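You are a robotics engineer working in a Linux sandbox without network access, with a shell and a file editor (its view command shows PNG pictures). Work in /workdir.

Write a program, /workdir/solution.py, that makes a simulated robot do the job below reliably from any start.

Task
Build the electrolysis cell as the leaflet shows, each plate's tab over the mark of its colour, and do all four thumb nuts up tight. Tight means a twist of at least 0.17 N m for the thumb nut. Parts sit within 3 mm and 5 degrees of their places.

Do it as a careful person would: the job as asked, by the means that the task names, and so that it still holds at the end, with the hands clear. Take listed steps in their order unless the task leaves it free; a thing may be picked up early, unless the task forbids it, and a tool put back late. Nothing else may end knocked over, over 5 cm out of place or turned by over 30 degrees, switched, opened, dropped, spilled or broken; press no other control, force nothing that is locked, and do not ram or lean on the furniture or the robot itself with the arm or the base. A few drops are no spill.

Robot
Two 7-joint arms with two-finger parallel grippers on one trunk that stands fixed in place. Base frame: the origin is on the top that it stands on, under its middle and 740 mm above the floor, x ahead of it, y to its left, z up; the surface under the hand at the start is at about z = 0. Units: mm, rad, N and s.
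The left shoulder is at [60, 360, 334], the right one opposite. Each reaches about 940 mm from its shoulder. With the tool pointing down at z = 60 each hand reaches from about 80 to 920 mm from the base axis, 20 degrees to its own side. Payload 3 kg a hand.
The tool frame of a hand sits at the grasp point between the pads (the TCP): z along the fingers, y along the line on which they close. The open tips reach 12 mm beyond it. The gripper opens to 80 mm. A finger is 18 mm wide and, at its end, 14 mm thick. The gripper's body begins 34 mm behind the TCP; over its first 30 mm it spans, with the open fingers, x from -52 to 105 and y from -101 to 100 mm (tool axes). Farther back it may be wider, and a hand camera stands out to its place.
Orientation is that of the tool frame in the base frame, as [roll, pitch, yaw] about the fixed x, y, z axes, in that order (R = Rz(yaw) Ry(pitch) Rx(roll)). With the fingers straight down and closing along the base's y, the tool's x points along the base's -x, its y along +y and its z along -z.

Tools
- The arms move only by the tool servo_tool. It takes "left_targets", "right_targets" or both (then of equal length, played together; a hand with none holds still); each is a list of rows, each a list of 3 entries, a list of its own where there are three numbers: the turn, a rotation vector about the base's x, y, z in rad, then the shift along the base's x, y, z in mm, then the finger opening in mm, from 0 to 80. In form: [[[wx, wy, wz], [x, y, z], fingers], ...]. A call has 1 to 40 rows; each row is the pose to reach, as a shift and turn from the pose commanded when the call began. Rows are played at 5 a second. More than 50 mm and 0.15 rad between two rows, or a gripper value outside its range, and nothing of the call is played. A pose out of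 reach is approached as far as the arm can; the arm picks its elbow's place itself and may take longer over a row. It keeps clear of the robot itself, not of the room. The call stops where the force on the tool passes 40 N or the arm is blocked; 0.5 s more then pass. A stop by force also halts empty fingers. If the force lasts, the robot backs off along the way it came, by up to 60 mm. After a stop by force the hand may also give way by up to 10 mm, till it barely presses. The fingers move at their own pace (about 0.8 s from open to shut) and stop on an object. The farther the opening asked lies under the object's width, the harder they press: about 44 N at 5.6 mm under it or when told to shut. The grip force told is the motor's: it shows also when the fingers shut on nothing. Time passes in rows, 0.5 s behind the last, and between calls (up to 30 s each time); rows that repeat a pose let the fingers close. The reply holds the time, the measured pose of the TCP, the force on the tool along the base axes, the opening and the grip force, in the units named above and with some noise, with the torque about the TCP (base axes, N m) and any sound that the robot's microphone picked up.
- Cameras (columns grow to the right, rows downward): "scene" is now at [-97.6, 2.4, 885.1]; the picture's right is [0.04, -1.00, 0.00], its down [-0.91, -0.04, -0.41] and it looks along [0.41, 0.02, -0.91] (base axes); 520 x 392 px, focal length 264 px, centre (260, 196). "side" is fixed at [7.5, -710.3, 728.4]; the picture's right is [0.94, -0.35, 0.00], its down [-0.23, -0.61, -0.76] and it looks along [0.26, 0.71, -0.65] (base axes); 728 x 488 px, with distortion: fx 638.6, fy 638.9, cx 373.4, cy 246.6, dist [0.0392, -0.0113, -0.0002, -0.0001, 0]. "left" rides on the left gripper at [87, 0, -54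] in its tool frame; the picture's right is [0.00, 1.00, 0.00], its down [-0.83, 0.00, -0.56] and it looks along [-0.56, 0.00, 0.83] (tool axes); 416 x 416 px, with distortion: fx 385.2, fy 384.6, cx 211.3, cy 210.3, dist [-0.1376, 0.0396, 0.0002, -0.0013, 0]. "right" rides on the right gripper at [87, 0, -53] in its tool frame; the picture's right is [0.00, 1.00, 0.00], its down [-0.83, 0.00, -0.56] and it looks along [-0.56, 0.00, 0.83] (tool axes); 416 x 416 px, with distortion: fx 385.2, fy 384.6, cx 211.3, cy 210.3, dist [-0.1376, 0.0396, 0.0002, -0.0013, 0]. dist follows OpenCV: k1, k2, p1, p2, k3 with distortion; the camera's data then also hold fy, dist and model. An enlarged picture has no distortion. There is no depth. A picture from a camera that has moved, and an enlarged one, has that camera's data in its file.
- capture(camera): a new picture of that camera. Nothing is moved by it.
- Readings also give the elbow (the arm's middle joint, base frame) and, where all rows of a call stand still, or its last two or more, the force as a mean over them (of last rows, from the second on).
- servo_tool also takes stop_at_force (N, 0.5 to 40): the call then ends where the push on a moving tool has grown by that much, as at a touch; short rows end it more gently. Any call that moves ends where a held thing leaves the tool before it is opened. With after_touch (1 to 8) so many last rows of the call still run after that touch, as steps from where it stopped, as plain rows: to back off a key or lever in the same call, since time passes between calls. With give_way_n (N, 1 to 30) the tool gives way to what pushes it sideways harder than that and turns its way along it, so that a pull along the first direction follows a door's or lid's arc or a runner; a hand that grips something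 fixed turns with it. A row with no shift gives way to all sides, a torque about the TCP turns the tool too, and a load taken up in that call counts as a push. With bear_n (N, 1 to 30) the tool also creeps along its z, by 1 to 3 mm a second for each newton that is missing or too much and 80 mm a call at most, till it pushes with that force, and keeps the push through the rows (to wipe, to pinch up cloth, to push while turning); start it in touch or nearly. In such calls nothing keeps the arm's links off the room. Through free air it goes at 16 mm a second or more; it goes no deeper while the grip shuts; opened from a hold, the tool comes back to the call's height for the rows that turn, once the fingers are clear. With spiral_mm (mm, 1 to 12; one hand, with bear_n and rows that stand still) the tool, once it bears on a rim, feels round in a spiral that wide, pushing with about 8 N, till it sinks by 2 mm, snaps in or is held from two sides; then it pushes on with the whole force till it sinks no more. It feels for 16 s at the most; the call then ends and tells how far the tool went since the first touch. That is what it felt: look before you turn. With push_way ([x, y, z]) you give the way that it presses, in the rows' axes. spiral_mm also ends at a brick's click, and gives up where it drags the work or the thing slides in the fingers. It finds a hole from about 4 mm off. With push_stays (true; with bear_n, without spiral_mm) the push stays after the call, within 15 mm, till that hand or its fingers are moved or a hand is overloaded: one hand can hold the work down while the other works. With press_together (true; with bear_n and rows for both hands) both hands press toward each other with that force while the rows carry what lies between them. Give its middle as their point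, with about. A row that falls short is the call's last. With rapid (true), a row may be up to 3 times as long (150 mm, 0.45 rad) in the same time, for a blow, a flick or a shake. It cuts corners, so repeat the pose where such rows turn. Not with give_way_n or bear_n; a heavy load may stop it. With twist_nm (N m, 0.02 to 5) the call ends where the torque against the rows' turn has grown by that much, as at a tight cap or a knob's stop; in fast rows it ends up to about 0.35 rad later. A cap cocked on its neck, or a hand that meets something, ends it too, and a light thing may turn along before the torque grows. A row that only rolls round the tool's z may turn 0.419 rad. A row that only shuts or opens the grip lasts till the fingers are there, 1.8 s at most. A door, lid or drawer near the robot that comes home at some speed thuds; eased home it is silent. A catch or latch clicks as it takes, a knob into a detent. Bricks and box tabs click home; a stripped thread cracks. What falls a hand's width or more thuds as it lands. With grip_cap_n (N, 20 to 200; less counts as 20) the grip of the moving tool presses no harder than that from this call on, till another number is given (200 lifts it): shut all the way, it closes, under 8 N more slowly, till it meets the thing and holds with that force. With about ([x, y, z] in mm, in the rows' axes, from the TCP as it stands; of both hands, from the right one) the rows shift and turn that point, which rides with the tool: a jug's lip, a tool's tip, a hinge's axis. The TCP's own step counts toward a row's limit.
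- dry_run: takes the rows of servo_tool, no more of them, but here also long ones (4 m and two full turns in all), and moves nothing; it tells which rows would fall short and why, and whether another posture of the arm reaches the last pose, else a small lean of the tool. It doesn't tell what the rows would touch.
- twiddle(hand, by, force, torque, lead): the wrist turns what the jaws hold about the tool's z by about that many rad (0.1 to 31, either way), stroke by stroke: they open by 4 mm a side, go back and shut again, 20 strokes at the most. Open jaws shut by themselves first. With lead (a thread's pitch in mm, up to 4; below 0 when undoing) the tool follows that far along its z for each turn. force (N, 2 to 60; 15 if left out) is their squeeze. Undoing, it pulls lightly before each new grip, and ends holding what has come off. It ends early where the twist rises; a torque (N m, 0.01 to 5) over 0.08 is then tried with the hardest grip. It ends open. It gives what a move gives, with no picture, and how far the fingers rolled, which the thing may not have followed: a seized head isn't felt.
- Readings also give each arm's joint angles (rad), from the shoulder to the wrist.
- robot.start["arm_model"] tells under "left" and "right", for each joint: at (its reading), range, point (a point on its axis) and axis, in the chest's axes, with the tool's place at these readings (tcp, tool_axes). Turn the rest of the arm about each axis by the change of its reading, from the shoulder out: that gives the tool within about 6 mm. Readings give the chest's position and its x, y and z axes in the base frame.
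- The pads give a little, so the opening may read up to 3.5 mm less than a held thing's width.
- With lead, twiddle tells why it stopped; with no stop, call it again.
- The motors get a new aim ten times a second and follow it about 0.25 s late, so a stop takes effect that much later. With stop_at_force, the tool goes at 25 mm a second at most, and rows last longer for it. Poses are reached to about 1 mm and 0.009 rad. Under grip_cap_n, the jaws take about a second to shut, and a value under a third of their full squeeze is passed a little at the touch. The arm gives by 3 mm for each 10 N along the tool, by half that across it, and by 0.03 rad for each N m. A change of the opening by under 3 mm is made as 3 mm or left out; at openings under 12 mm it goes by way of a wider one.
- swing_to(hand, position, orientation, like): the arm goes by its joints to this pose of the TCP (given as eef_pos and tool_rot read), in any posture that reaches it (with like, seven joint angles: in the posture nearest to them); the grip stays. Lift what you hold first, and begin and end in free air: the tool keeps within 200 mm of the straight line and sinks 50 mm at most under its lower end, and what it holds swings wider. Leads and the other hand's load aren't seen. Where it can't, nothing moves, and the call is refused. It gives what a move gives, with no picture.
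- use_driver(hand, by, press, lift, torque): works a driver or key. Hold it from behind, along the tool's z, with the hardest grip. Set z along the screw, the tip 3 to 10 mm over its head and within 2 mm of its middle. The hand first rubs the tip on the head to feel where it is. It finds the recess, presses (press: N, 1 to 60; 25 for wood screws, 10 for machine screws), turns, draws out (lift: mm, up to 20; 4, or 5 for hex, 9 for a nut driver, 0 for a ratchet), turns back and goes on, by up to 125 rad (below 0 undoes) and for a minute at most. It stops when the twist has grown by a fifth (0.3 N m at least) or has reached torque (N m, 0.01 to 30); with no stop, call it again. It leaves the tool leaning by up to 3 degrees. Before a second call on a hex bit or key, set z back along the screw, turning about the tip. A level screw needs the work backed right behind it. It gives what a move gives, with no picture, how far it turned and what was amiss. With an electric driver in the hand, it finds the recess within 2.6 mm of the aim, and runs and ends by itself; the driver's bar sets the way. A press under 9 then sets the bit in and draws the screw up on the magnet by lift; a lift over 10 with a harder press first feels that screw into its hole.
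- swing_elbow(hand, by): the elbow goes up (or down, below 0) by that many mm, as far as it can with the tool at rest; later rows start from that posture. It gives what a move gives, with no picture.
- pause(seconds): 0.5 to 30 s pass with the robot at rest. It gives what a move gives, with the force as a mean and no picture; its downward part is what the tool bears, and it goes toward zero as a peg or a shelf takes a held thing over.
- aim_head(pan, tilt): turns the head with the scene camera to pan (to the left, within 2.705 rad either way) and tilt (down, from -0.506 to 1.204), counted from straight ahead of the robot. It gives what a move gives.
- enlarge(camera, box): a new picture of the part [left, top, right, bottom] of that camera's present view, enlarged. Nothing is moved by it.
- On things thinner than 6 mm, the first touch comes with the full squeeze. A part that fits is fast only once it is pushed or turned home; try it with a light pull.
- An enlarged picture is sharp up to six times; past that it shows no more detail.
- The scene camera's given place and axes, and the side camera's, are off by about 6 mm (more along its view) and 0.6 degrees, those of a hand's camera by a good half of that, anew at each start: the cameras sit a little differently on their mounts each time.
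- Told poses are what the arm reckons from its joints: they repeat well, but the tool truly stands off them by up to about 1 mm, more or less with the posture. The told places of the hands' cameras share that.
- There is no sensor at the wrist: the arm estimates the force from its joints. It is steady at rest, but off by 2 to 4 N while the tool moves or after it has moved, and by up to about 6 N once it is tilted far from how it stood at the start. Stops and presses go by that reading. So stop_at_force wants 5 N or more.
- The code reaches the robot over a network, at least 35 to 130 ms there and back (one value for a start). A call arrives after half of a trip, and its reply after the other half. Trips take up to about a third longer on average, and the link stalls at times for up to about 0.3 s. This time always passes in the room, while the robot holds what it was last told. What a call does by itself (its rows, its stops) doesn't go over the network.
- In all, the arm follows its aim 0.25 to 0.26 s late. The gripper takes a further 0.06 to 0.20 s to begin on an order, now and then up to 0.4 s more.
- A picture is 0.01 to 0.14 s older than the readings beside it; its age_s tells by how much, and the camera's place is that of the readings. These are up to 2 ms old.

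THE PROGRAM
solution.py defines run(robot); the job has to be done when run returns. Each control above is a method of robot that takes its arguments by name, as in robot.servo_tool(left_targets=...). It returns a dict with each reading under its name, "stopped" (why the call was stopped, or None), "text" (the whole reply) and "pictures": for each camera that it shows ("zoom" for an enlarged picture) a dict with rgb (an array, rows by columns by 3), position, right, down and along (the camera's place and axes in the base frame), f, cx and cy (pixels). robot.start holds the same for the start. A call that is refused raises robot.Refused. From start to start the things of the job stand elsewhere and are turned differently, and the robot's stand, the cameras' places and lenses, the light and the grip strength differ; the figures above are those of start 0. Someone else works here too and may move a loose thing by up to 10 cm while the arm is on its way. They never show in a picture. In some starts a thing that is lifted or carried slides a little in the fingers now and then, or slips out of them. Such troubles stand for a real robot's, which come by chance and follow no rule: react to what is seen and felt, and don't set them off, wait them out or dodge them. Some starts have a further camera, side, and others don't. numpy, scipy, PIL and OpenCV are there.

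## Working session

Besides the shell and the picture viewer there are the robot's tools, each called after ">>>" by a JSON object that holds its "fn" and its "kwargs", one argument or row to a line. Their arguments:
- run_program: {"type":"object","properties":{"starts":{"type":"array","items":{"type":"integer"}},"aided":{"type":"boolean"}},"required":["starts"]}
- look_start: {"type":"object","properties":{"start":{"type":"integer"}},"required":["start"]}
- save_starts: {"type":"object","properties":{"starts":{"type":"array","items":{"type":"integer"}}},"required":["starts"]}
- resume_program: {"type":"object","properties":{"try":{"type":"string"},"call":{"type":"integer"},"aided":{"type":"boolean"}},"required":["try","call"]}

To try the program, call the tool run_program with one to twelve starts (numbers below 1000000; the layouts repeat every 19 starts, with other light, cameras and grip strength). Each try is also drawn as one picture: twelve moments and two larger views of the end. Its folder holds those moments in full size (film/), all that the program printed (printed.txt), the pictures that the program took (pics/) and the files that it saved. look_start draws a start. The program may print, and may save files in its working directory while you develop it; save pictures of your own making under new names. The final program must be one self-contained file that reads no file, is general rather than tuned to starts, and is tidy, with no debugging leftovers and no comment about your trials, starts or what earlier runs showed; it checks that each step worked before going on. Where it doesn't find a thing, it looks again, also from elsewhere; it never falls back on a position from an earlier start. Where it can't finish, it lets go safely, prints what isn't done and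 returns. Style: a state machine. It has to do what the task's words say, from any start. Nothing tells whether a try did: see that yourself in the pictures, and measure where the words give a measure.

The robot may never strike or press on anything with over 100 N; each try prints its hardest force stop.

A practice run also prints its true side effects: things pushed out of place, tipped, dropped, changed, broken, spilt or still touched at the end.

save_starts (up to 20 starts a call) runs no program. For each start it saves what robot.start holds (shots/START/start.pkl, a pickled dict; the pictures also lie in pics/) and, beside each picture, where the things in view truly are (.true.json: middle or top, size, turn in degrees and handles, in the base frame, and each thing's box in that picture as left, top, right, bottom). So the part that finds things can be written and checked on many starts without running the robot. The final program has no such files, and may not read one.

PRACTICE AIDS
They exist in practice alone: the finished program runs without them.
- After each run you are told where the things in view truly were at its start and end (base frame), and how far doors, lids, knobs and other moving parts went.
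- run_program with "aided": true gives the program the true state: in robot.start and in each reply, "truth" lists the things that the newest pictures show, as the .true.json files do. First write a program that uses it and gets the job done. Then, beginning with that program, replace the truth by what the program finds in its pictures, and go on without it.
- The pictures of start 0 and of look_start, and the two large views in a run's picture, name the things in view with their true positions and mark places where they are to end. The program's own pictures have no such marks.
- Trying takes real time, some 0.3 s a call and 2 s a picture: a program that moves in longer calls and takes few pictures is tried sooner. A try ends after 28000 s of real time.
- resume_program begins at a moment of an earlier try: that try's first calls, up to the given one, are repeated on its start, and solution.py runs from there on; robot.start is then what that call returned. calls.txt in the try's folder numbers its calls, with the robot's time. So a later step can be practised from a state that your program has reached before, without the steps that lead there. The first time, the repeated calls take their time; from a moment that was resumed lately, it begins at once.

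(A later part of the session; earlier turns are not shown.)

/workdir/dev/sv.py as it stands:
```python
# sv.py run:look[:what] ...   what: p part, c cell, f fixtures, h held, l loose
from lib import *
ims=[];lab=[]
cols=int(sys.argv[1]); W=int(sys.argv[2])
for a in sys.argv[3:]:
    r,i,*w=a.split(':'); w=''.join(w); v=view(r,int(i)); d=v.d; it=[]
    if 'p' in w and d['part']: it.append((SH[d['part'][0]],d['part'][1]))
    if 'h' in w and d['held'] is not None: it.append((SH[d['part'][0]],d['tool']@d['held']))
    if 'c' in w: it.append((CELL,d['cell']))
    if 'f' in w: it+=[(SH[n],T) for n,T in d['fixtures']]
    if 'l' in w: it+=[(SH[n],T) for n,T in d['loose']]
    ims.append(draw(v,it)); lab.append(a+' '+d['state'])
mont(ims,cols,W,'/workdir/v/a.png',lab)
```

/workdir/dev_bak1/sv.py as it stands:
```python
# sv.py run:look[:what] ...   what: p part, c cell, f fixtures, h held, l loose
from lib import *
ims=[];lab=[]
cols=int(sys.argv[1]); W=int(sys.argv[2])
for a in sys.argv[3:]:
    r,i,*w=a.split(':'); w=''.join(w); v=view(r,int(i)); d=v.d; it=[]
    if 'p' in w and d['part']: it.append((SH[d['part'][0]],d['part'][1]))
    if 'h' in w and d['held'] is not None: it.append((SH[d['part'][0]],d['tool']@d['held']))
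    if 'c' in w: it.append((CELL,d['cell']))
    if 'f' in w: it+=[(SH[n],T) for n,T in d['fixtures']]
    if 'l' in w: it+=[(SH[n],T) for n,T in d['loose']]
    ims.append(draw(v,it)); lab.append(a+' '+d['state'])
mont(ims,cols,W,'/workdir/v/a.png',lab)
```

```bash
cd /workdir; awk 'NR>=281 && NR<=640' runs/023_start4/log.txt | grep -A7 "^SHIFT" | grep "stop_at_force': 5\|bear_n\|^SHIFT\|stopped" | cut -c1-125; awk 'NR>=281 && NR<=640' runs/023_start4/log.txt | grep -B2 "^CHOOSE" | grep "locate cath" | cut -c1-100;  sed -n '655,666p' runs/023_start4/log.txt | cut -c1-170; cd dev; python3 sv.py 3 520 023_start4:28:p 023_start4:29:p 023_start4:33:p
```

```text
SHIFT cathode plate 3
  #180 252.3 servo r {'stop_at_force': 5.0} [334.7 301.   16.4] y179 t0 w 0.0 F [-0.7, 0.9, 0.6] Mz 0.0 stopped in row 9 (rig
SHIFT cathode plate 3
  #198 278.4 servo r {'stop_at_force': 5.0} [328.4 296.6  16.3] y171 t0 w 0.0 F [0.0, -0.4, 0.9] Mz 0.14 stopped in row 9 (ri
  #200 280.9 servo r {'stop_at_force': 8.0} [320.1 298.   17.2] y171 t0 w 0.0 F [1.7, 0.0, -1.6] Mz 0.15 stopped in row 6 (ri
SHIFT cathode plate 3
  #217 304.1 servo r {'stop_at_force': 5.0} [326.  309.8  16.4] y171 t0 w 0.0 F [-0.4, 0.2, 0.2] Mz 0.16  
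  #218 305.7 servo r {'stop_at_force': 8.0} [319.7 311.2  16.4] y171 t0 w 0.0 F [1.1, 0.4, 1.4] Mz 0.08 stopped in row 5 (rig
SHIFT cathode plate 3
  #234 328.5 servo r {'stop_at_force': 5.0} [327.1 297.4  16.4] y173 t0 w 0.0 F [1.0, -0.4, 0.1] Mz 0.05 stopped in row 9 (ri
  #236 331.4 servo r {'stop_at_force': 8.0} [318.2 299.5  17.6] y173 t0 w 0.0 F [3.4, 0.4, 0.2] Mz 0.12 stopped in row 6 (rig
SHIFT cathode plate 3
  #256 357.3 servo r {'stop_at_force': 5.0} [327.5 296.9  16.5] y172 t0 w 0.0 F [-1.5, -0.1, 0.0] Mz 0.12 stopped in row 9 (r
SHIFT cathode plate 3
  #274 382.7 servo r {'stop_at_force': 5.0} [326.7 296.9  16.4] y173 t0 w 0.0 F [0.3, 1.5, -0.1] Mz 0.13 stopped in row 9 (ri
  #276 385.3 servo r {'stop_at_force': 8.0} [318.6 298.8  17.4] y173 t0 w 0.0 F [1.6, 0.5, -0.8] Mz 0.14 stopped in row 6 (ri
SHIFT cathode plate 3
  #292 407.8 servo r {'stop_at_force': 5.0} [326.7 309.4  16.6] y170 t0 w 0.0 F [-0.4, -0.5, 0.0] Mz 0.04  
  #293 409.6 servo r {'stop_at_force': 8.0} [317.5 312.   16.7] y170 t0 w 0.0 F [2.8, 1.5, -0.9] Mz -0.15 stopped in row 6 (r
SHIFT cathode plate 3
  #309 432.2 servo r {'stop_at_force': 5.0} [327.1 297.4  16.5] y173 t0 w 0.0 F [1.0, -0.6, 0.7] Mz 0.2 stopped in row 9 (rig
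  #311 435.2 servo r {'stop_at_force': 8.0} [317.7 299.5  17.7] y173 t0 w 0.0 F [2.1, 2.2, -0.8] Mz 0.06 stopped in row 7 (ri
SHIFT cathode plate 3
  #327 457.9 servo r {'stop_at_force': 5.0} [326.7 297.5  16.5] y173 t0 w 0.0 F [-0.7, -1.2, 1.0] Mz 0.09 stopped in row 9 (r
  #329 460.5 servo r {'stop_at_force': 8.0} [318.3 299.   17.3] y173 t0 w 0.0 F [1.1, -0.1, -1.0] Mz 0.13 stopped in row 6 (r
SHIFT cathode plate 3
  #349 486.5 servo r {'stop_at_force': 5.0} [326.9 296.4  16.1] y171 t0 w 0.0 F [-0.9, 0.2, 0.7] Mz 0.07 stopped in row 9 (ri
SHIFT cathode plate 3
  #371 514.8 servo r {'stop_at_force': 5.0} [327.6 309.   16.4] y173 t0 w 0.0 F [-0.9, -0.5, 0.4] Mz 0.25 stopped in row 9 (r
SHIFT cathode plate 3
  #389 540.2 servo r {'stop_at_force': 5.0} [329.2 313.4  16.2] y177 t0 w 0.0 F [0.1, -0.6, 1.0] Mz 0.04 stopped in row 9 (ri
    locate cathode plate (289.5 314.5 16.0 y-98 t26) 0.65  err[ 0.8 -0.4 -2. ] tt24
    locate cathode plate (287.0 314.8 16.9 y-97 t27) 0.74  err[-0.4 -0.1 -1.1] tt26
    locate cathode plate (287.9 314.6 16.5 y-98 t28) 0.64  err[ 0.4 -0.3 -1.5] tt26
    locate cathode plate (288.5 314.6 16.4 y-98 t27) 0.67  err[-0.2 -0.2 -1.6] tt24
    locate cathode plate (288.0 314.2 16.3 y-98 t28) 0.64  err[ 0.5  0.3 -1.7] tt26
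    locate cathode plate (288.5 314.4 16.4 y-98 t28) 0.59  err[ 1.1 -0.6 -1.6] tt25
    locate cathode plate (288.5 314.7 16.3 y-98 t27) 0.64  err[ 1.  -0.2 -1.7] tt25
    locate cathode plate (288.0 314.4 16.5 y-97 t28) 0.63  err[ 0.6 -0.5 -1.5] tt26
    locate cathode plate (287.5 314.6 17.0 y-98 t26) 0.73  err[-0.2 -0.2 -1. ] tt25
    locate cathode plate (287.8 314.3 16.3 y-97 t28) 0.63  err[ 0.3  0.3 -1.7] tt26
    locate cathode plate (289.5 313.1 16.6 y-91 t28) 0.64  err[ 0.5  0.1 -1.4] tt26
    locate cathode plate (274.3 315.7 18.6 y-95 t2) 0.76  err[ 0.3 -0.2 -1.4] tt0
    locate gasket (293.2 454.7 16.0 y92 t22) 0.77  err[ 0.2 -0.3  0. ] tt21
    best_fit sheet tray (359.4 368.8 -0.4 y-1 t0) 0.59 
   plan left (295.1 486.2 27.1 y-177 t153) c2.3 w29.0 o39 floor  part (293.0 454.8 16.6 y92 t22) held None cpu2
GRIP gasket 4
  #439 611.4 servo l  [295.1 486.4  61.8] y-177 t27 w 39.1 F [0.0, -0.7, -1.5] Mz 0.15  
  #440 612.9 servo l {'stop_at_force': 8.0} [295.3 486.   41. ] y-177 t27 w 39.1 F [0.4, 0.7, 0.1] Mz 0.22  
  #441 615.3 servo l {'stop_at_force': 5.0} [295.8 485.9  23.5] y-177 t27 w 39.1 F [0.4, 0.2, -0.1] Mz 0.18  
  #442 617.3 servo l {'grip_cap_n': 20} [296.  482.7  23.6] y-177 t27 w 26.5 F [2.5, -15.4, 0.3] Mz 0.25  
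  #443 618.4 servo l {'stop_at_force': 12.0} [296.4 483.1  25.8] y-177 t27 w 26.5 F [0.6, 0.5, 1.6] Mz 0.08 stopped in row 3 (left hand): the force on the tool changed by
  #444 619.9 servo l  [296.4 483.   25.8] y-177 t27 w 37.4 F [0.4, -0.2, 0.2] Mz 0.08  
TROUBLE grip the gasket is stuck
RECOVER gasket 4
```

View /workdir/v/a.png

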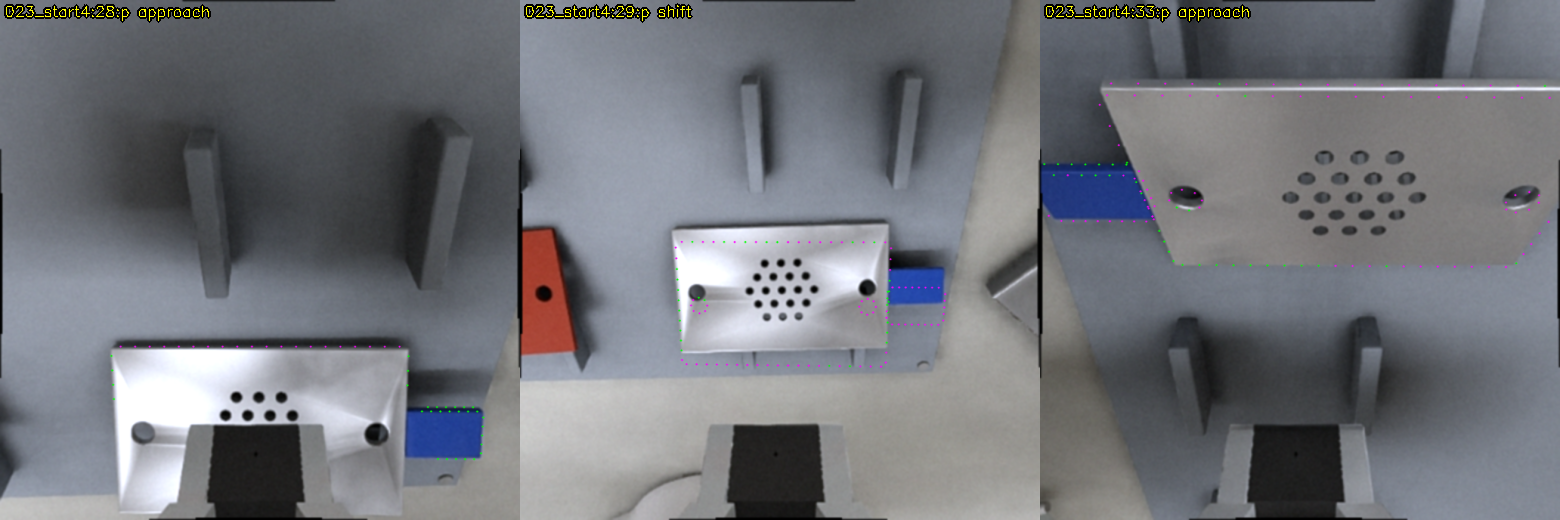

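```bash
cd /workdir/dev; ls -la; cat build.sh; wc -l m*.py; cat m0_head.py m2_arms.py
```

```text
total 516
drwxr-xr-x  2 agent agent   4096 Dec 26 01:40 .
drwxr-xr-x 10 agent agent   4096 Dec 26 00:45 ..
-rw-r--r--  1 agent agent    578 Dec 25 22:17 an3.py
-rw-r--r--  1 agent agent   2199 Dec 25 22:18 an4.py
-rw-r--r--  1 agent agent   2270 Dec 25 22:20 an5.py
-rw-r--r--  1 agent agent   2988 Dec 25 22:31 an6.py
-rw-r--r--  1 agent agent    673 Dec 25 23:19 an7.py
-rwxr-xr-x  1 agent agent    256 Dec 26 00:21 build.sh
-rw-r--r--  1 agent agent   4734 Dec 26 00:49 dbg.py
-rw-r--r--  1 agent agent   1739 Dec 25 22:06 e1.py
-rw-r--r--  1 agent agent    818 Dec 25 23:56 e10.py
-rw-r--r--  1 agent agent   1451 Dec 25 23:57 e11.py
-rw-r--r--  1 agent agent   1898 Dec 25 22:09 e2.py
-rw-r--r--  1 agent agent   2679 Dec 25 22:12 e3.py
-rw-r--r--  1 agent agent   2356 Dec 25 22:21 e4.py
-rw-r--r--  1 agent agent   2812 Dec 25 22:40 e5.py
-rw-r--r--  1 agent agent   3014 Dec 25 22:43 e6.py
-rw-r--r--  1 agent agent   3054 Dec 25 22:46 e7.py
-rw-r--r--  1 agent agent    956 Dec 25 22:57 e8.py
-rw-r--r--  1 agent agent   6125 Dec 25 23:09 e9.py
-rw-r--r--  1 agent agent   2128 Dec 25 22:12 kin0.py
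-rw-r--r--  1 agent agent   1983 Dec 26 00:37 lib.py
-rw-r--r--  1 agent agent    135 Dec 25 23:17 load.py
-rw-r--r--  1 agent agent   2162 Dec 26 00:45 m0_head.py
-rw-r--r--  1 agent agent  14244 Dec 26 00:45 m1_body.py
-rw-r--r--  1 agent agent   5856 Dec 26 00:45 m2_arms.py
-rw-r--r--  1 agent agent  13155 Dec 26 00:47 m3_shapes.py
-rw-r--r--  1 agent agent  15338 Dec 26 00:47 m4_sight.py
-rw-r--r--  1 agent agent  17902 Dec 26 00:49 m5_plan.py
-rw-r--r--  1 agent agent  12308 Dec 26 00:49 m6_world.py
-rw-r--r--  1 agent agent  21607 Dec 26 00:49 m7_job.py
-rw-r--r--  1 agent agent    796 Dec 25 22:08 mont.py
-rw-r--r--  1 agent agent   6887 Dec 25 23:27 mounts.pkl
-rw-r--r--  1 agent agent    638 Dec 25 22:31 par3.pkl
-rw-r--r--  1 agent agent    626 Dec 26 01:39 sm.py
-rw-r--r--  1 agent agent    669 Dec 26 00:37 sv.py
-rw-r--r--  1 agent agent    959 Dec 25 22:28 t1.py
-rw-r--r--  1 agent agent   1452 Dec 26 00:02 t10.py
-rw-r--r--  1 agent agent    811 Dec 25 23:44 t11.py
-rw-r--r--  1 agent agent    473 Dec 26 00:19 t12.py
-rw-r--r--  1 agent agent   1099 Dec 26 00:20 t13.py
-rw-r--r--  1 agent agent    587 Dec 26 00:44 t14.py
-rw-r--r--  1 agent agent    951 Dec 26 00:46 t15.py
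-rw-r--r--  1 agent agent    392 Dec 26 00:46 t16.py
-rw-r--r--  1 agent agent    993 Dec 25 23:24 t2.py
-rw-r--r--  1 agent agent 146306 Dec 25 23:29 t3.pkl
-rw-r--r--  1 agent agent   2129 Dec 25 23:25 t3.py
-rw-r--r--  1 agent agent    882 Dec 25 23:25 t4.py
-rw-r--r--  1 agent agent   2021 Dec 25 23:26 t5.py
-rw-r--r--  1 agent agent  48217 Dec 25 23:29 t6.pkl
-rw-r--r--  1 agent agent   1356 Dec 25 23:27 t6.py
-rw-r--r--  1 agent agent   2205 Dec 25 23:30 t7.py
-rw-r--r--  1 agent agent   1412 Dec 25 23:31 t8.py
-rw-r--r--  1 agent agent   3318 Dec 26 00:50 t9.py
-rw-r--r--  1 agent agent   3782 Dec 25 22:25 v0.py
-rw-r--r--  1 agent agent   1682 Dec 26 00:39 x1.py
-rw-r--r--  1 agent agent   1980 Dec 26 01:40 x2.py
-rw-r--r--  1 agent agent   2236 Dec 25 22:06 xlib.py
#!/bin/bash
cd /workdir/dev; cat m0_head.py m1_body.py m2_arms.py m3_shapes.py m4_sight.py m5_plan.py m6_world.py m7_job.py "$@" > ../solution.py; python3 -m pyflakes ../solution.py 2>/dev/null; python3 -m py_compile ../solution.py && wc -l ../solution.py
    87 m0_head.py
   273 m1_body.py
   131 m2_arms.py
   297 m3_shapes.py
   288 m4_sight.py
   332 m5_plan.py
   247 m6_world.py
   476 m7_job.py
    14 mont.py
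  2145 total
"""Builds the electrolysis cell: five sheets, the top block, two clamp bars and four thumb nuts.

The head camera finds things roughly. The hand cameras, calibrated on the cell's coloured marks,
fit edge models of the parts before each grip, in the grip, and after each part is put on.
Lengths are in mm, angles in rad; a pose is a 4 x 4 matrix in the base frame.
"""
import copy
import heapq
import itertools
import math
from dataclasses import dataclass, field, replace
from enum import Enum, auto

import cv2
import numpy as np
from scipy.spatial.transform import Rotation

HANDS = ("left", "right")
OTHER = {"left": "right", "right": "left"}


class Trouble(Exception):
    """A step did not work out; the state machine decides what to try next."""


class Refusal(Trouble):
    """The robot refused a call and did not move."""


# ---------------------------------------------------------------- poses

def pose(shift=(0, 0, 0), turn=(0, 0, 0)):
    """The pose with this position and rotation vector."""
    T = np.eye(4)
    T[:3, :3] = Rotation.from_rotvec(np.array(turn, float)).as_matrix()
    T[:3, 3] = shift
    return T


def flat(x, y, z, yaw):
    return pose((x, y, z), (0, 0, yaw))


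def moved(T, shift):
    """T shifted along the base axes."""
    return pose(shift) @ T


def inverse(T):
    return np.linalg.inv(T)


def carry(T, points):
    return np.asarray(points, float) @ T[:3, :3].T + T[:3, 3]


def turn_of(R):
    return Rotation.from_matrix(R[:3, :3]).as_rotvec()


def euler_of(T):
    """Roll, pitch and yaw."""
    return [math.atan2(T[2, 1], T[2, 2]), math.atan2(-T[2, 0], math.hypot(T[0, 0], T[1, 0])), yaw_of(T)]


def yaw_of(T):
    return math.atan2(T[1, 0], T[0, 0])


def tilt_of(T):
    return math.acos(min(1.0, abs(T[2, 2])))


def apart(A, B):
    """The distance and the angle between two poses."""
    return np.linalg.norm(A[:3, 3] - B[:3, 3]), np.linalg.norm(turn_of(A @ inverse(B)))


def between(A, B, share):
    T = pose(turn=share * turn_of(B @ inverse(A))) @ A
    T[:3, 3] = A[:3, 3] + share * (B[:3, 3] - A[:3, 3])
    return T


DOWN = pose(turn=(math.pi, 0, 0))
HALF_TURN = pose(turn=(0, 0, math.pi))



class Arms:
    """The robot's controls, in terms of poses."""

    def __init__(self, robot, room):
        self.robot, self.room, self.reading = robot, room, robot.start
        self.opening = {hand: 80.0 for hand in HANDS}
        self.aim = {hand: self.tool(hand) for hand in HANDS}

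    def call(self, control, **arguments):
        try:
            reply = getattr(self.robot, control)(**arguments)
        except self.robot.Refused as refusal:
            raise Refusal(f"{control} was refused: {refusal}") from refusal
        if "left_eef_pos" in reply:
            self.reading = reply
        return reply

    def tool(self, hand):
        T = pose(self.reading[f"{hand}_eef_pos"])
        T[:3, :3] = Rotation.from_euler("xyz", self.reading[f"{hand}_tool_rot"]).as_matrix()
        return T

    def joints(self, hand):
        return np.array(self.reading[f"{hand}_joint angles"], float)

    def width(self, hand):
        return self.reading[f"{hand}_gripper_width"]

    def drive(self, hand, control, goal, arguments):
        """Calls a control that moves the hand, and keeps track of the pose that the arm is told to hold."""
        reply = self.call(control, **arguments)
        tool, stopped = self.tool(hand), reply["stopped"]
        arrived = goal is not None and stopped is None and apart(tool, goal)[0] < 2.5
        self.aim[hand] = between(goal, tool, 0.3) if arrived else tool
        if "left the tool" in (stopped or ""):
            raise Trouble("the part slipped out of the fingers")
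        return stopped

    def play(self, hand, rows, goal=None, **options):
        """Plays rows that lead to the goal; tells why they were stopped, or None."""
        return self.drive(hand, "servo_tool", goal, {f"{hand}_targets": rows, **options})

    def rows(self, hand, goal, step=45.0):
        """The rows of a straight move from the present pose."""
        tool = self.aim[hand]
        shift, turn = goal[:3, 3] - tool[:3, 3], turn_of(goal @ inverse(tool))
        count = min(38, max(1, math.ceil(np.linalg.norm(shift) / step), math.ceil(np.linalg.norm(turn) / 0.14)))
        return [[(turn * n / count).tolist(), (shift * n / count).tolist(), self.opening[hand]]
                for n in range(1, count + 1)]

    def still(self, hand, count):
        return [[[0, 0, 0], [0, 0, 0], self.opening[hand]]] * count

    def slide(self, hand, goal, step=45.0, **options):
        """Moves straight toward the goal; tells what stopped the move, or None."""
        return self.play(hand, self.rows(hand, goal, step), goal, **options)

    def move(self, hand, goal, step=45.0, **options):
        """Moves straight to the goal through what should be free air."""
        stopped = self.slide(hand, goal, step, **options)
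        if stopped or apart(self.tool(hand), goal)[0] > 6:
            raise Trouble(f"the {hand} hand did not get where it should: {stopped or 'it fell short'}")

    def settle(self, hand, goal, tolerance):
        """Corrects the tool's pose until it is that near the goal, as far as the arm allows."""
        for _ in range(4):
            distance, angle = apart(self.tool(hand), goal)
            if distance < tolerance and angle < tolerance / 50:
                break
            self.move(hand, goal)

    def fingers(self, hand, opening, **options):
        self.opening[hand] = float(np.clip(opening, 0, 80))
        self.play(hand, self.still(hand, 1), self.aim[hand], **options)

    def swing(self, hand, q):
        T = tool_poses(hand, q)[0]
        stopped = self.drive(hand, "swing_to", None, dict(
            hand=hand, position=T[:3, 3].tolist(), orientation=euler_of(T), like=q.tolist()))
        if stopped:
            raise Trouble(f"the {hand} arm was stopped on its way: {stopped}")

    def travel(self, hand, q):
        """Brings the arm to a posture through free air."""
        goal, barred = tool_poses(hand, q)[0], []
        distance, angle = apart(self.tool(hand), goal)
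        end = self.room.glide(hand, self.joints(hand), goal, travelling=True) if distance < 200 and angle < 0.8 else None
        if end is not None and abs(end - q).max() < 0.25:
            return self.move(hand, goal)
        while len(barred) < 5:
            for stop in self.room.route(hand, self.joints(hand), q, self.joints(OTHER[hand]), barred):
                try:
                    self.swing(hand, stop)
                except Refusal:
                    barred.append((self.joints(hand), stop))
                    break
            else:
                return
        raise Trouble(f"the {hand} arm finds no way")

    def rise(self, hand, height=130.0):
        """Lifts the tool out of whatever it is among, toward that height."""
        missing = height - self.tool(hand)[2, 3]
        if missing > 40:
            self.slide(hand, moved(self.tool(hand), (0, 0, 35)), step=12)
            missing -= 35
        q = self.room.above(hand, self.joints(hand), missing) if missing > 10 else None
        if q is not None:
            self.slide(hand, tool_poses(hand, q)[0], step=30)

    def park(self, hands=HANDS):
        for hand in hands:
            if apart(self.tool(hand), tool_poses(hand, PARKED)[0])[0] > 15:
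                self.rise(hand)
                self.travel(hand, PARKED)

    def engage(self, hand, q):
        """Brings one arm to a posture, with the other one out of its way."""
        self.park([OTHER[hand]])
        self.travel(hand, q)

    def retreat(self, reach, distance):
        """Draws the tool back the way it came, and on upward."""
        hand, high = reach.hand, tool_poses(reach.hand, reach.high)[0]
        self.move(hand, moved(self.aim[hand], -distance * reach.way), step=12)
        if apart(self.tool(hand), high)[1] < 0.3:
            self.slide(hand, high, step=30)
        else:
            self.rise(hand, high[2, 3])
```

```bash
cd /workdir/dev; cat m7_job.py
```

```text
# ---------------------------------------------------------------- the job

TOUCH, BUMP, PUSH = 5.0, 8.0, 12.0      # forces that end a move
NUT_OPENING = 34.0
NUT_TRAVEL = 5.5        # from where a nut rests on its thread to its seat; a turn takes it 1 mm down
TIGHT = 0.28            # the twist for the nuts, with a margin over what is asked
TROUBLES_PER_STEP = 14


class State(Enum):
    CLEAR_VIEW = auto()
    FIND_CELL = auto()
    CALIBRATE = auto()
    SURVEY = auto()
    SEARCH = auto()
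    CHOOSE = auto()
    APPROACH = auto()
    SHIFT = auto()
    GRIP = auto()
    CARRY = auto()
    SET_DOWN = auto()
    ALIGN = auto()
    INSERT = auto()
    THREAD = auto()
    REVISIT = auto()
    CHECK = auto()
    RUN_DOWN = auto()
    TIGHTEN = auto()
    RECOVER = auto()
    GIVE_UP = auto()
    FINISH = auto()
    DONE = auto()


class Job:
    """The state machine: each state is the method of its name, which returns the next state."""

    def __init__(self, robot):
        self.room = Room()
        self.arms = Arms(robot, self.room)
        self.eyes, self.world = Eyes(self.arms), World(self.room)
        self.planner = Planner(self.room, self.arms.joints)
        self.todo, self.skipped = assembly(), []
        self.nuts, self.tight_nuts = [], 0      # the nuts that are on, and how many in a row did not turn
        self.uncalibrated = list(HANDS)
        self.pans = itertools.cycle((0.0, 0.25, -0.25))
        self.overview = None
        self.cell_lost = True
        self.troubles = 0
        self.leads = []         # places to search for a missing part
        self.part = None        # the part that is being worked on
        self.reach = None       # the plan that a hand is following
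        self.held = None        # the part's pose in that hand, while it is held
        self.placed = False     # whether the part was left on the cell and is yet to be checked
        self.height = None      # how far above its seat a nut was last seen

    @property
    def step(self):
        return self.todo[0]

    @property
    def hand(self):
        return self.reach.hand

    def run(self):
        state = State.CLEAR_VIEW
        while state is not State.DONE and self.troubles < TROUBLES_PER_STEP + 3:
            try:
                state = getattr(self, state.name.lower())()
            except Trouble as trouble:
                print(f"{state.name}: {trouble}")
                self.troubles += 1
                self.cell_lost |= isinstance(trouble, CellLost)
                state = State.RECOVER if self.troubles < TROUBLES_PER_STEP else State.GIVE_UP
        undone = [f"a {step.shape.name} is not on" for step in self.skipped + self.todo]
        if self.tight_nuts < len(RODS):
            undone.append("not all thumb nuts are tight")
        print("Not done: " + "; ".join(undone) if undone else "The cell is built and its four nuts are tight.")

    def onward(self):
        """The state that takes the job up from where it stands."""
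        if self.cell_lost:
            return State.FIND_CELL
        if self.uncalibrated:
            return State.CALIBRATE
        if self.holding():
            return State.CARRY
        return State.REVISIT if self.placed else State.CHOOSE

    # -- finding things

    def clear_view(self):
        """Draws both hands back and up from where they start."""
        for hand in HANDS:
            self.arms.slide(hand, moved(self.arms.tool(hand), (-100, 0, 120)))
        return State.FIND_CELL

    def find_cell(self):
        self.overview = self.eyes.overview(next(self.pans))
        self.world.find_cell(self.overview)
        self.cell_lost = False
        return self.onward()

    def calibrate(self):
        """Fits each hand camera's mount, and the head camera's, to the cell's base."""
        hand, rough = self.uncalibrated[0], self.room.cell
        views = []
        for q in self.planner.circuit(hand, CALIBRATION_VIEWS):
            self.arms.engage(hand, q)
            views.append(self.eyes.look(hand))
        T, _ = locate(CELL, views, rough, 24, 0.12)
        for reach in (8, 3):
            T, score = fit(CELL, flat(*T[:2, 3], 0, yaw_of(T)), views, LEVEL, reach, calibrate=True)
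        if score < 0.5:
            views[0].camera.mount = np.eye(4)
            raise CellLost(f"the {hand} camera does not show the cell where the head's camera did")
        self.room.cell = flat(*T[:2, 3], 0, yaw_of(T))
        shift = (self.room.cell - rough)[:3, 3]
        if np.linalg.norm(shift) < 25:
            self.overview.camera.mount = inverse(self.overview.told) @ moved(self.overview.pose, shift)
            self.world.leaflet.pose = self.room.leaflet = moved(self.room.leaflet, shift)
        self.uncalibrated.pop(0)
        if not self.uncalibrated:
            self.world.survey(self.overview)
        return self.onward()

    def survey(self):
        """Looks over the table from the head; should that not do, the hands will search all of it."""
        self.troubles += 2
        if self.troubles >= TROUBLES_PER_STEP:
            raise Trouble(f"the {self.step.shape.name} is nowhere to be seen")
        self.world.survey(self.eyes.overview(next(self.pans)))
        self.leads = sorted(table_places(10, 170), key=lambda place: math.dist(place, self.room.cell[:3, 3]))
        return State.CHOOSE

    def look_out(self, point, distance):
        """Brings a hand to where its camera shows the point, from another side than before."""
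        self.reach = self.planner.lookout(point, distance)
        if self.reach:
            self.arms.engage(self.hand, self.reach.high)
        return self.reach is not None

    def search(self):
        """Looks with a hand's camera at the next place where the missing part may lie."""
        point = self.leads.pop(0)
        if self.look_out(point, 240):
            self.world.hunt(self.step.shape, self.eyes.look(self.hand), point)
        return State.CHOOSE

    def lose_part(self):
        self.leads.insert(0, np.r_[self.part.place[:2], 10])
        self.world.forget(self.part)

    def sight_part(self):
        if not self.world.sight_around(self.part, self.eyes.look(self.hand)):
            self.lose_part()
            raise Trouble(f"the {self.part.shape.name} is not where it was")

    # -- taking a part

    def plan_taking(self, part, like=None):
        """A grip on the part or, if there is none that works, a way to move it to where there is."""
        boxes, cell_clutter = self.world.boxes(part), self.world.cell_clutter()
        grip = self.planner.picking(self.step, part.pose, boxes, cell_clutter, like)
        if grip and part.missed_grips < 2:
            return grip
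        shift = (self.planner.righting(part.shape, part.pose, boxes, like)
                 or self.planner.dragging(self.step, part.pose, boxes, cell_clutter, like))
        return replace(shift, cost=shift.cost + DETOUR) if shift else grip

    def choose(self):
        if not self.todo:
            return State.TIGHTEN if self.tight_nuts < len(self.nuts) else State.FINISH
        plans = [(self.plan_taking(part), part) for part in self.world.known() if part.shape is self.step.shape]
        if not plans:
            return State.SEARCH if self.leads else State.SURVEY
        self.reach, self.part = min(plans, key=lambda plan: plan[0].cost if plan[0] else math.inf)
        if self.reach is None:
            self.lose_part()
            raise Trouble(f"there is no way to take the {self.part.shape.name} as it seems to lie")
        return State.APPROACH

    def approach(self):
        """Looks from above and again from close by, until the plan holds."""
        for _ in range(5):
            self.arms.engage(self.hand, self.reach.high)
            self.sight_part()
            earlier, self.reach = self.reach, self.plan_taking(self.part, self.reach)
            if self.reach is None:
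                return State.CHOOSE
            if not self.reach.alike(earlier):
                continue
            self.arms.fingers(self.hand, self.reach.opening)
            self.arms.move(self.hand, self.reach.back(LOW_LOOK), step=25, stop_at_force=PUSH)
            self.sight_part()
            earlier, self.reach = self.reach, self.plan_taking(self.part, self.reach)
            if self.reach and self.reach.alike(earlier):
                return State.GRIP if self.reach.shift is None else State.SHIFT
            self.arms.retreat(earlier, 5)
            if self.reach is None:
                return State.CHOOSE
        raise Trouble(f"no plan for taking the {self.part.shape.name} holds")

    def lower_fingers(self):
        """Brings the fingers to where the plan wants them; a floor or a top under them is felt for."""
        arms, hand, plan = self.arms, self.hand, self.reach
        if abs(arms.opening[hand] - plan.opening) > 2:
            arms.fingers(hand, plan.opening)
        arms.move(hand, plan.back(LOW_LOOK - 10))
        arms.move(hand, plan.back(14), step=10, stop_at_force=BUMP)
        arms.settle(hand, plan.back(14), 0.6)
        feeling = plan.on_floor or plan.shift is not None
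        if arms.slide(hand, plan.back(-3 if feeling else 0), step=2 if feeling else 4, stop_at_force=TOUCH):
            if (plan.tool - arms.tool(hand))[:3, 3] @ plan.way > (1.8 if plan.on_floor else 4):
                raise Trouble(f"the fingers met something on their way to the {self.part.shape.name}")
            if plan.on_floor or plan.shift is None:
                arms.move(hand, moved(arms.tool(hand), -TIP_GAP * plan.way))

    def shift(self):
        """Pushes a leaning sheet level, or drags a part by its top, with shut fingers."""
        arms, hand, plan, part = self.arms, self.hand, self.reach, self.part
        self.lower_fingers()
        start = arms.aim[hand]
        if plan.on_floor:
            arms.slide(hand, moved(start, plan.shift), step=3, stop_at_force=BUMP)
            arms.move(hand, moved(arms.tool(hand), -0.25 * plan.shift))
        else:
            arms.slide(hand, moved(start, plan.shift), step=4, bear_n=TOUCH)
        part.pose, part.missed_grips = moved(part.pose, (arms.tool(hand) - start)[:3, 3]), 0
        self.troubles += 1
        arms.move(hand, moved(arms.tool(hand), (0, 0, LOW_LOOK)), step=12)
        arms.rise(hand)
        self.sight_part()
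        return State.CHOOSE if self.troubles < TROUBLES_PER_STEP else State.GIVE_UP

    def grip(self):
        arms, hand, grip, part = self.arms, self.hand, self.reach, self.part
        part.missed_grips += 1
        self.lower_fingers()
        arms.fingers(hand, 0, grip_cap_n=part.shape.squeeze)
        self.held = inverse(arms.tool(hand)) @ part.pose
        self.check_width()
        if arms.slide(hand, moved(arms.aim[hand], -15 * grip.way), step=5, stop_at_force=PUSH):
            self.let_go(part.pose)
            raise Trouble(f"the {part.shape.name} is stuck")
        arms.retreat(grip, LOW_LOOK - 15)
        self.check_width()
        part.missed_grips, self.leads = 0, []
        return State.CARRY

    def holding(self):
        return self.held is not None and -7 < self.arms.width(self.hand) - self.reach.width < 5

    def check_width(self):
        if not self.holding():
            raise Trouble(f"the fingers do not hold the {self.part.shape.name}")

    def let_go(self, T):
        self.part.pose, self.held, self.room.load = T, None, np.zeros((0, 3))
        self.arms.fingers(self.hand, self.reach.width + RELEASE)

    # -- putting it on

    def sight_held(self, view):
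        """Measures the part's pose in the fingers."""
        self.check_width()
        shape, tool = self.part.shape, self.arms.tool(self.hand)
        closing = abs(self.held[1, :3])
        slack = (*(3 - 2 * closing), *((0.02, 0.02, 0.01) if shape is NUT else 0.04 + 0.06 * closing))
        starts = [tool @ pose((x, 0, z)) @ self.held for x in (-6, -3, 0, 3, 6) for z in (-3, 0, 3)]
        T, score = best_fit(shape, starts, [view], slack, 2.5)
        if score < 0.3:
            T, score = locate(shape, [view], tool @ self.held, 24, 0.2)
        if score < 0.25:
            raise Trouble(f"the {shape.name} is not to be made out in the fingers")
        self.held = inverse(tool) @ T
        self.room.load = corners_of(shape.bulk(self.held))

    def plan_placing(self, like=None):
        return self.planner.placing(self.step, self.hand, self.held, self.reach.width, self.world.cell_clutter(), like)

    def carry(self):
        self.sight_held(self.eyes.look(self.hand))
        placing = self.plan_placing()
        if placing is None:
            return State.SET_DOWN
        self.reach = placing
        self.arms.engage(self.hand, placing.high)
        return State.ALIGN

    def lay_down(self):
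        arms, hand = self.arms, self.hand
        self.reach, lying = self.planner.setting_down(self.step, hand, self.held, self.reach.width,
                                                      self.world.boxes(self.part), self.world.cell_clutter())
        arms.engage(hand, self.reach.high)
        arms.move(hand, self.reach.back(LOW_LOOK), step=25)
        arms.slide(hand, self.reach.back(12), step=10, stop_at_force=BUMP)
        arms.slide(hand, self.reach.back(-3), step=3, stop_at_force=TOUCH)
        self.let_go(lying)
        arms.retreat(self.reach, LOW_LOOK)

    def set_down(self):
        """Lays the part on a free spot, to take it anew."""
        self.lay_down()
        self.troubles += 1
        self.sight_part()
        return State.CHOOSE if self.troubles < TROUBLES_PER_STEP else State.GIVE_UP

    def height_over_seat(self):
        return (self.arms.tool(self.hand) @ self.held)[2, 3] - self.step.seats[0][2, 3]

    def over_guides(self, gap):
        """The tool's pose with the part that far above the tops of its pins or rods."""
        lowest = corners_of(self.part.shape.bulk(self.reach.tool @ self.held))[:, 2].min()
        return self.reach.back(self.step.guide_top + gap - lowest)

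    def nearest_seat(self, T):
        return min(self.step.seats, key=lambda seat: apart(self.room.cell @ seat, T)[1])

    def align(self):
        """Sees the part and the cell in one picture, and brings the one over the other."""
        arms, hand = self.arms, self.hand
        for _ in range(6):
            view = self.eyes.look(hand)
            self.sight_held(view)
            self.world.sight_cell(view, self.part.shape.bulk(arms.tool(hand) @ self.held))
            earlier, placing = self.reach, self.plan_placing(self.reach)
            if placing is None or not placing.alike(earlier):
                arms.retreat(earlier, 5)
                return State.CARRY
            self.reach = placing
            hover = self.over_guides(7)
            distance, angle = apart(arms.tool(hand), hover)
            if distance < 2.5 and angle < 0.03:
                return State.THREAD if self.part.shape is NUT else State.INSERT
            if distance > 30:
                arms.slide(hand, moved(hover, (0, 0, 25)), step=25)
            arms.move(hand, hover, step=10, stop_at_force=BUMP)
        raise Trouble(f"the {self.part.shape.name} does not line up with the cell")

    def leave_on_cell(self):
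        self.placed, self.height = True, None
        self.let_go(self.room.cell @ self.nearest_seat(self.arms.tool(self.hand) @ self.held))
        self.arms.retreat(self.reach, HOVER)
        return State.CHECK

    def insert(self):
        arms, hand, step = self.arms, self.hand, self.step
        arms.settle(hand, self.over_guides(3), 0.35)
        to_the_seat = (self.reach.tool @ self.held)[2, 3] - step.seats[0][2, 3] < 1
        arms.slide(hand, self.reach.back(-1.5 if to_the_seat else 0), step=3, stop_at_force=PUSH)
        if self.height_over_seat() > step.highest + 1:
            arms.play(hand, arms.still(hand, 2), bear_n=PUSH, spiral_mm=4, push_way=[0, 0, -1])
        if self.height_over_seat() > step.highest + 1:
            raise Trouble(f"the {step.shape.name} does not go on")
        return self.leave_on_cell()

    def thread(self):
        """Lowers the nut on to its rod and turns it until the thread has taken it."""
        arms, hand = self.arms, self.hand
        arms.settle(hand, self.over_guides(2), 0.3)
        arms.slide(hand, self.reach.back(NUT_TRAVEL - 2), step=1.5, stop_at_force=TOUCH)
        if self.height_over_seat() > NUT_TRAVEL + 1.3:
            arms.play(hand, arms.still(hand, 2), bear_n=BUMP, spiral_mm=3, push_way=[0, 0, -1])
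        if self.height_over_seat() > NUT_TRAVEL + 1.5:
            raise Trouble("the thumb nut does not go on to its rod")
        angle = min(STROKE, self.room.roll_range(hand, arms.joints(hand))[1])
        axis = ((arms.tool(hand) @ self.held) - arms.tool(hand))[:3, 3]
        rows = [[[0, 0, -turn], [0, 0, 0], 0] for turn in np.linspace(0, angle, 2 + int(angle / 0.14))[1:]]
        arms.play(hand, rows, bear_n=TOUCH, about=axis.tolist())
        return self.leave_on_cell()

    def revisit(self):
        if not self.look_out((self.room.cell @ self.step.seats[0])[:3, 3], 170):
            raise Trouble("no hand can look at the cell")
        return State.CHECK

    def check(self):
        """Sees whether the part lies on its seat; if it is not there or hangs higher, it is taken anew."""
        view, part = self.eyes.look(self.hand), self.part
        seat = self.nearest_seat(part.pose)
        self.world.sight_cell(view, part.shape.bulk(part.pose))
        T = self.world.sight_on_guides(part.shape, seat, view)
        if T is None:
            self.placed = False
            self.lose_part()
            raise Trouble(f"the {part.shape.name} is not on the cell")
        part.pose, earlier, self.height = T, self.height, T[2, 3] - seat[2, 3]
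        if part.shape is NUT and self.height > 1.2 and (earlier is None or self.height < earlier - 0.7):
            return State.RUN_DOWN
        self.placed = False
        if self.height > 2.5 or tilt_of(T) > 0.085:
            raise Trouble(f"the {part.shape.name} does not lie on its seat")
        if part.shape is NUT:
            self.nuts.append(self.step)
        self.world.loose.remove(part)
        self.world.built.append((self.todo.pop(0).shape, seat))
        self.part, self.troubles, self.leads, self.planner.failed = None, 0, [], []
        return State.CHOOSE

    # -- turning the nuts

    def turn_nut(self, step, height, angle, torque):
        """Turns a nut that is that high above its seat; tells how far it went and whether the twist rose."""
        arms = self.arms
        self.reach = self.planner.turning(step, self.reach)
        if self.reach is None:
            raise Trouble("no hand can turn the thumb nut")
        hand, tool = self.hand, self.reach.tool
        arms.engage(hand, self.reach.high)
        arms.fingers(hand, NUT_OPENING)
        arms.move(hand, self.reach.back(HOVER + 10), step=25)
        self.world.sight_cell(self.eyes.look(hand), NUT.bulk(moved(self.room.cell @ step.seats[0], (0, 0, height))))
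        goal = flat(*carry(self.room.cell @ step.seats[0], (0, 0, height + NUT_HELD[2, 3])), yaw_of(tool)) @ DOWN
        arms.settle(hand, moved(goal, (0, 0, HOVER - 5)), 1.0)
        arms.move(hand, goal, step=5, stop_at_force=BUMP)
        arms.settle(hand, goal, 0.3)
        stopped = arms.drive(hand, "twiddle", None, dict(hand=hand, by=angle, lead=1, force=15, torque=torque))
        rolled = arms.reading["fingers rolled"]
        arms.retreat(self.reach, HOVER)
        return rolled, "twist" in (stopped or "")

    def run_down(self):
        """Turns the nut down until it is just short of its bar."""
        self.turn_nut(self.step, self.height, min(31, math.tau * (self.height - 0.4)), 0.15)
        return State.CHECK

    def tighten(self):
        """Tightens the nuts crosswise, going round until none of them turns any more."""
        rolled, tight = self.turn_nut(self.nuts[0], 0, 12, TIGHT)
        self.nuts.append(self.nuts.pop(0))
        self.tight_nuts = self.tight_nuts + 1 if tight and rolled < 1.0 else 0
        self.troubles += self.tight_nuts == 0
        return State.CHOOSE if self.troubles < TROUBLES_PER_STEP else State.FINISH

    # -- when something goes wrong

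    def recover(self):
        """Accounts for a part that has left the fingers, and lifts the hands clear."""
        if self.reach:
            self.planner.failed.append(self.reach)
        if self.held is not None and not self.holding():
            self.let_go(self.arms.tool(self.hand) @ self.held)
            seat = self.room.cell @ self.nearest_seat(self.part.pose)
            self.placed, self.height = math.dist(self.part.place[:2], seat[:2, 3]) < 15, None
            if not self.placed:
                self.lose_part()
        for hand in HANDS:
            self.arms.rise(hand)
        return self.onward()

    def give_up(self):
        """Puts down what is held and leaves the step undone, and with it those that build on it."""
        if self.holding():
            try:
                self.arms.rise(self.hand)
                self.lay_down()
            except Trouble:
                tool = self.arms.tool(self.hand)
                self.arms.slide(self.hand, moved(tool, tool[2, 3] * DOWNWARD), step=10, stop_at_force=TOUCH)
                self.let_go(None)
        if not self.todo or self.step.shape is not NUT:
            return State.FINISH
        self.skipped.append(self.todo.pop(0))
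        self.held, self.placed, self.troubles = None, False, 0
        return State.RECOVER

    def finish(self):
        self.arms.park()
        return State.DONE


def run(robot):
    Job(robot).run()
```

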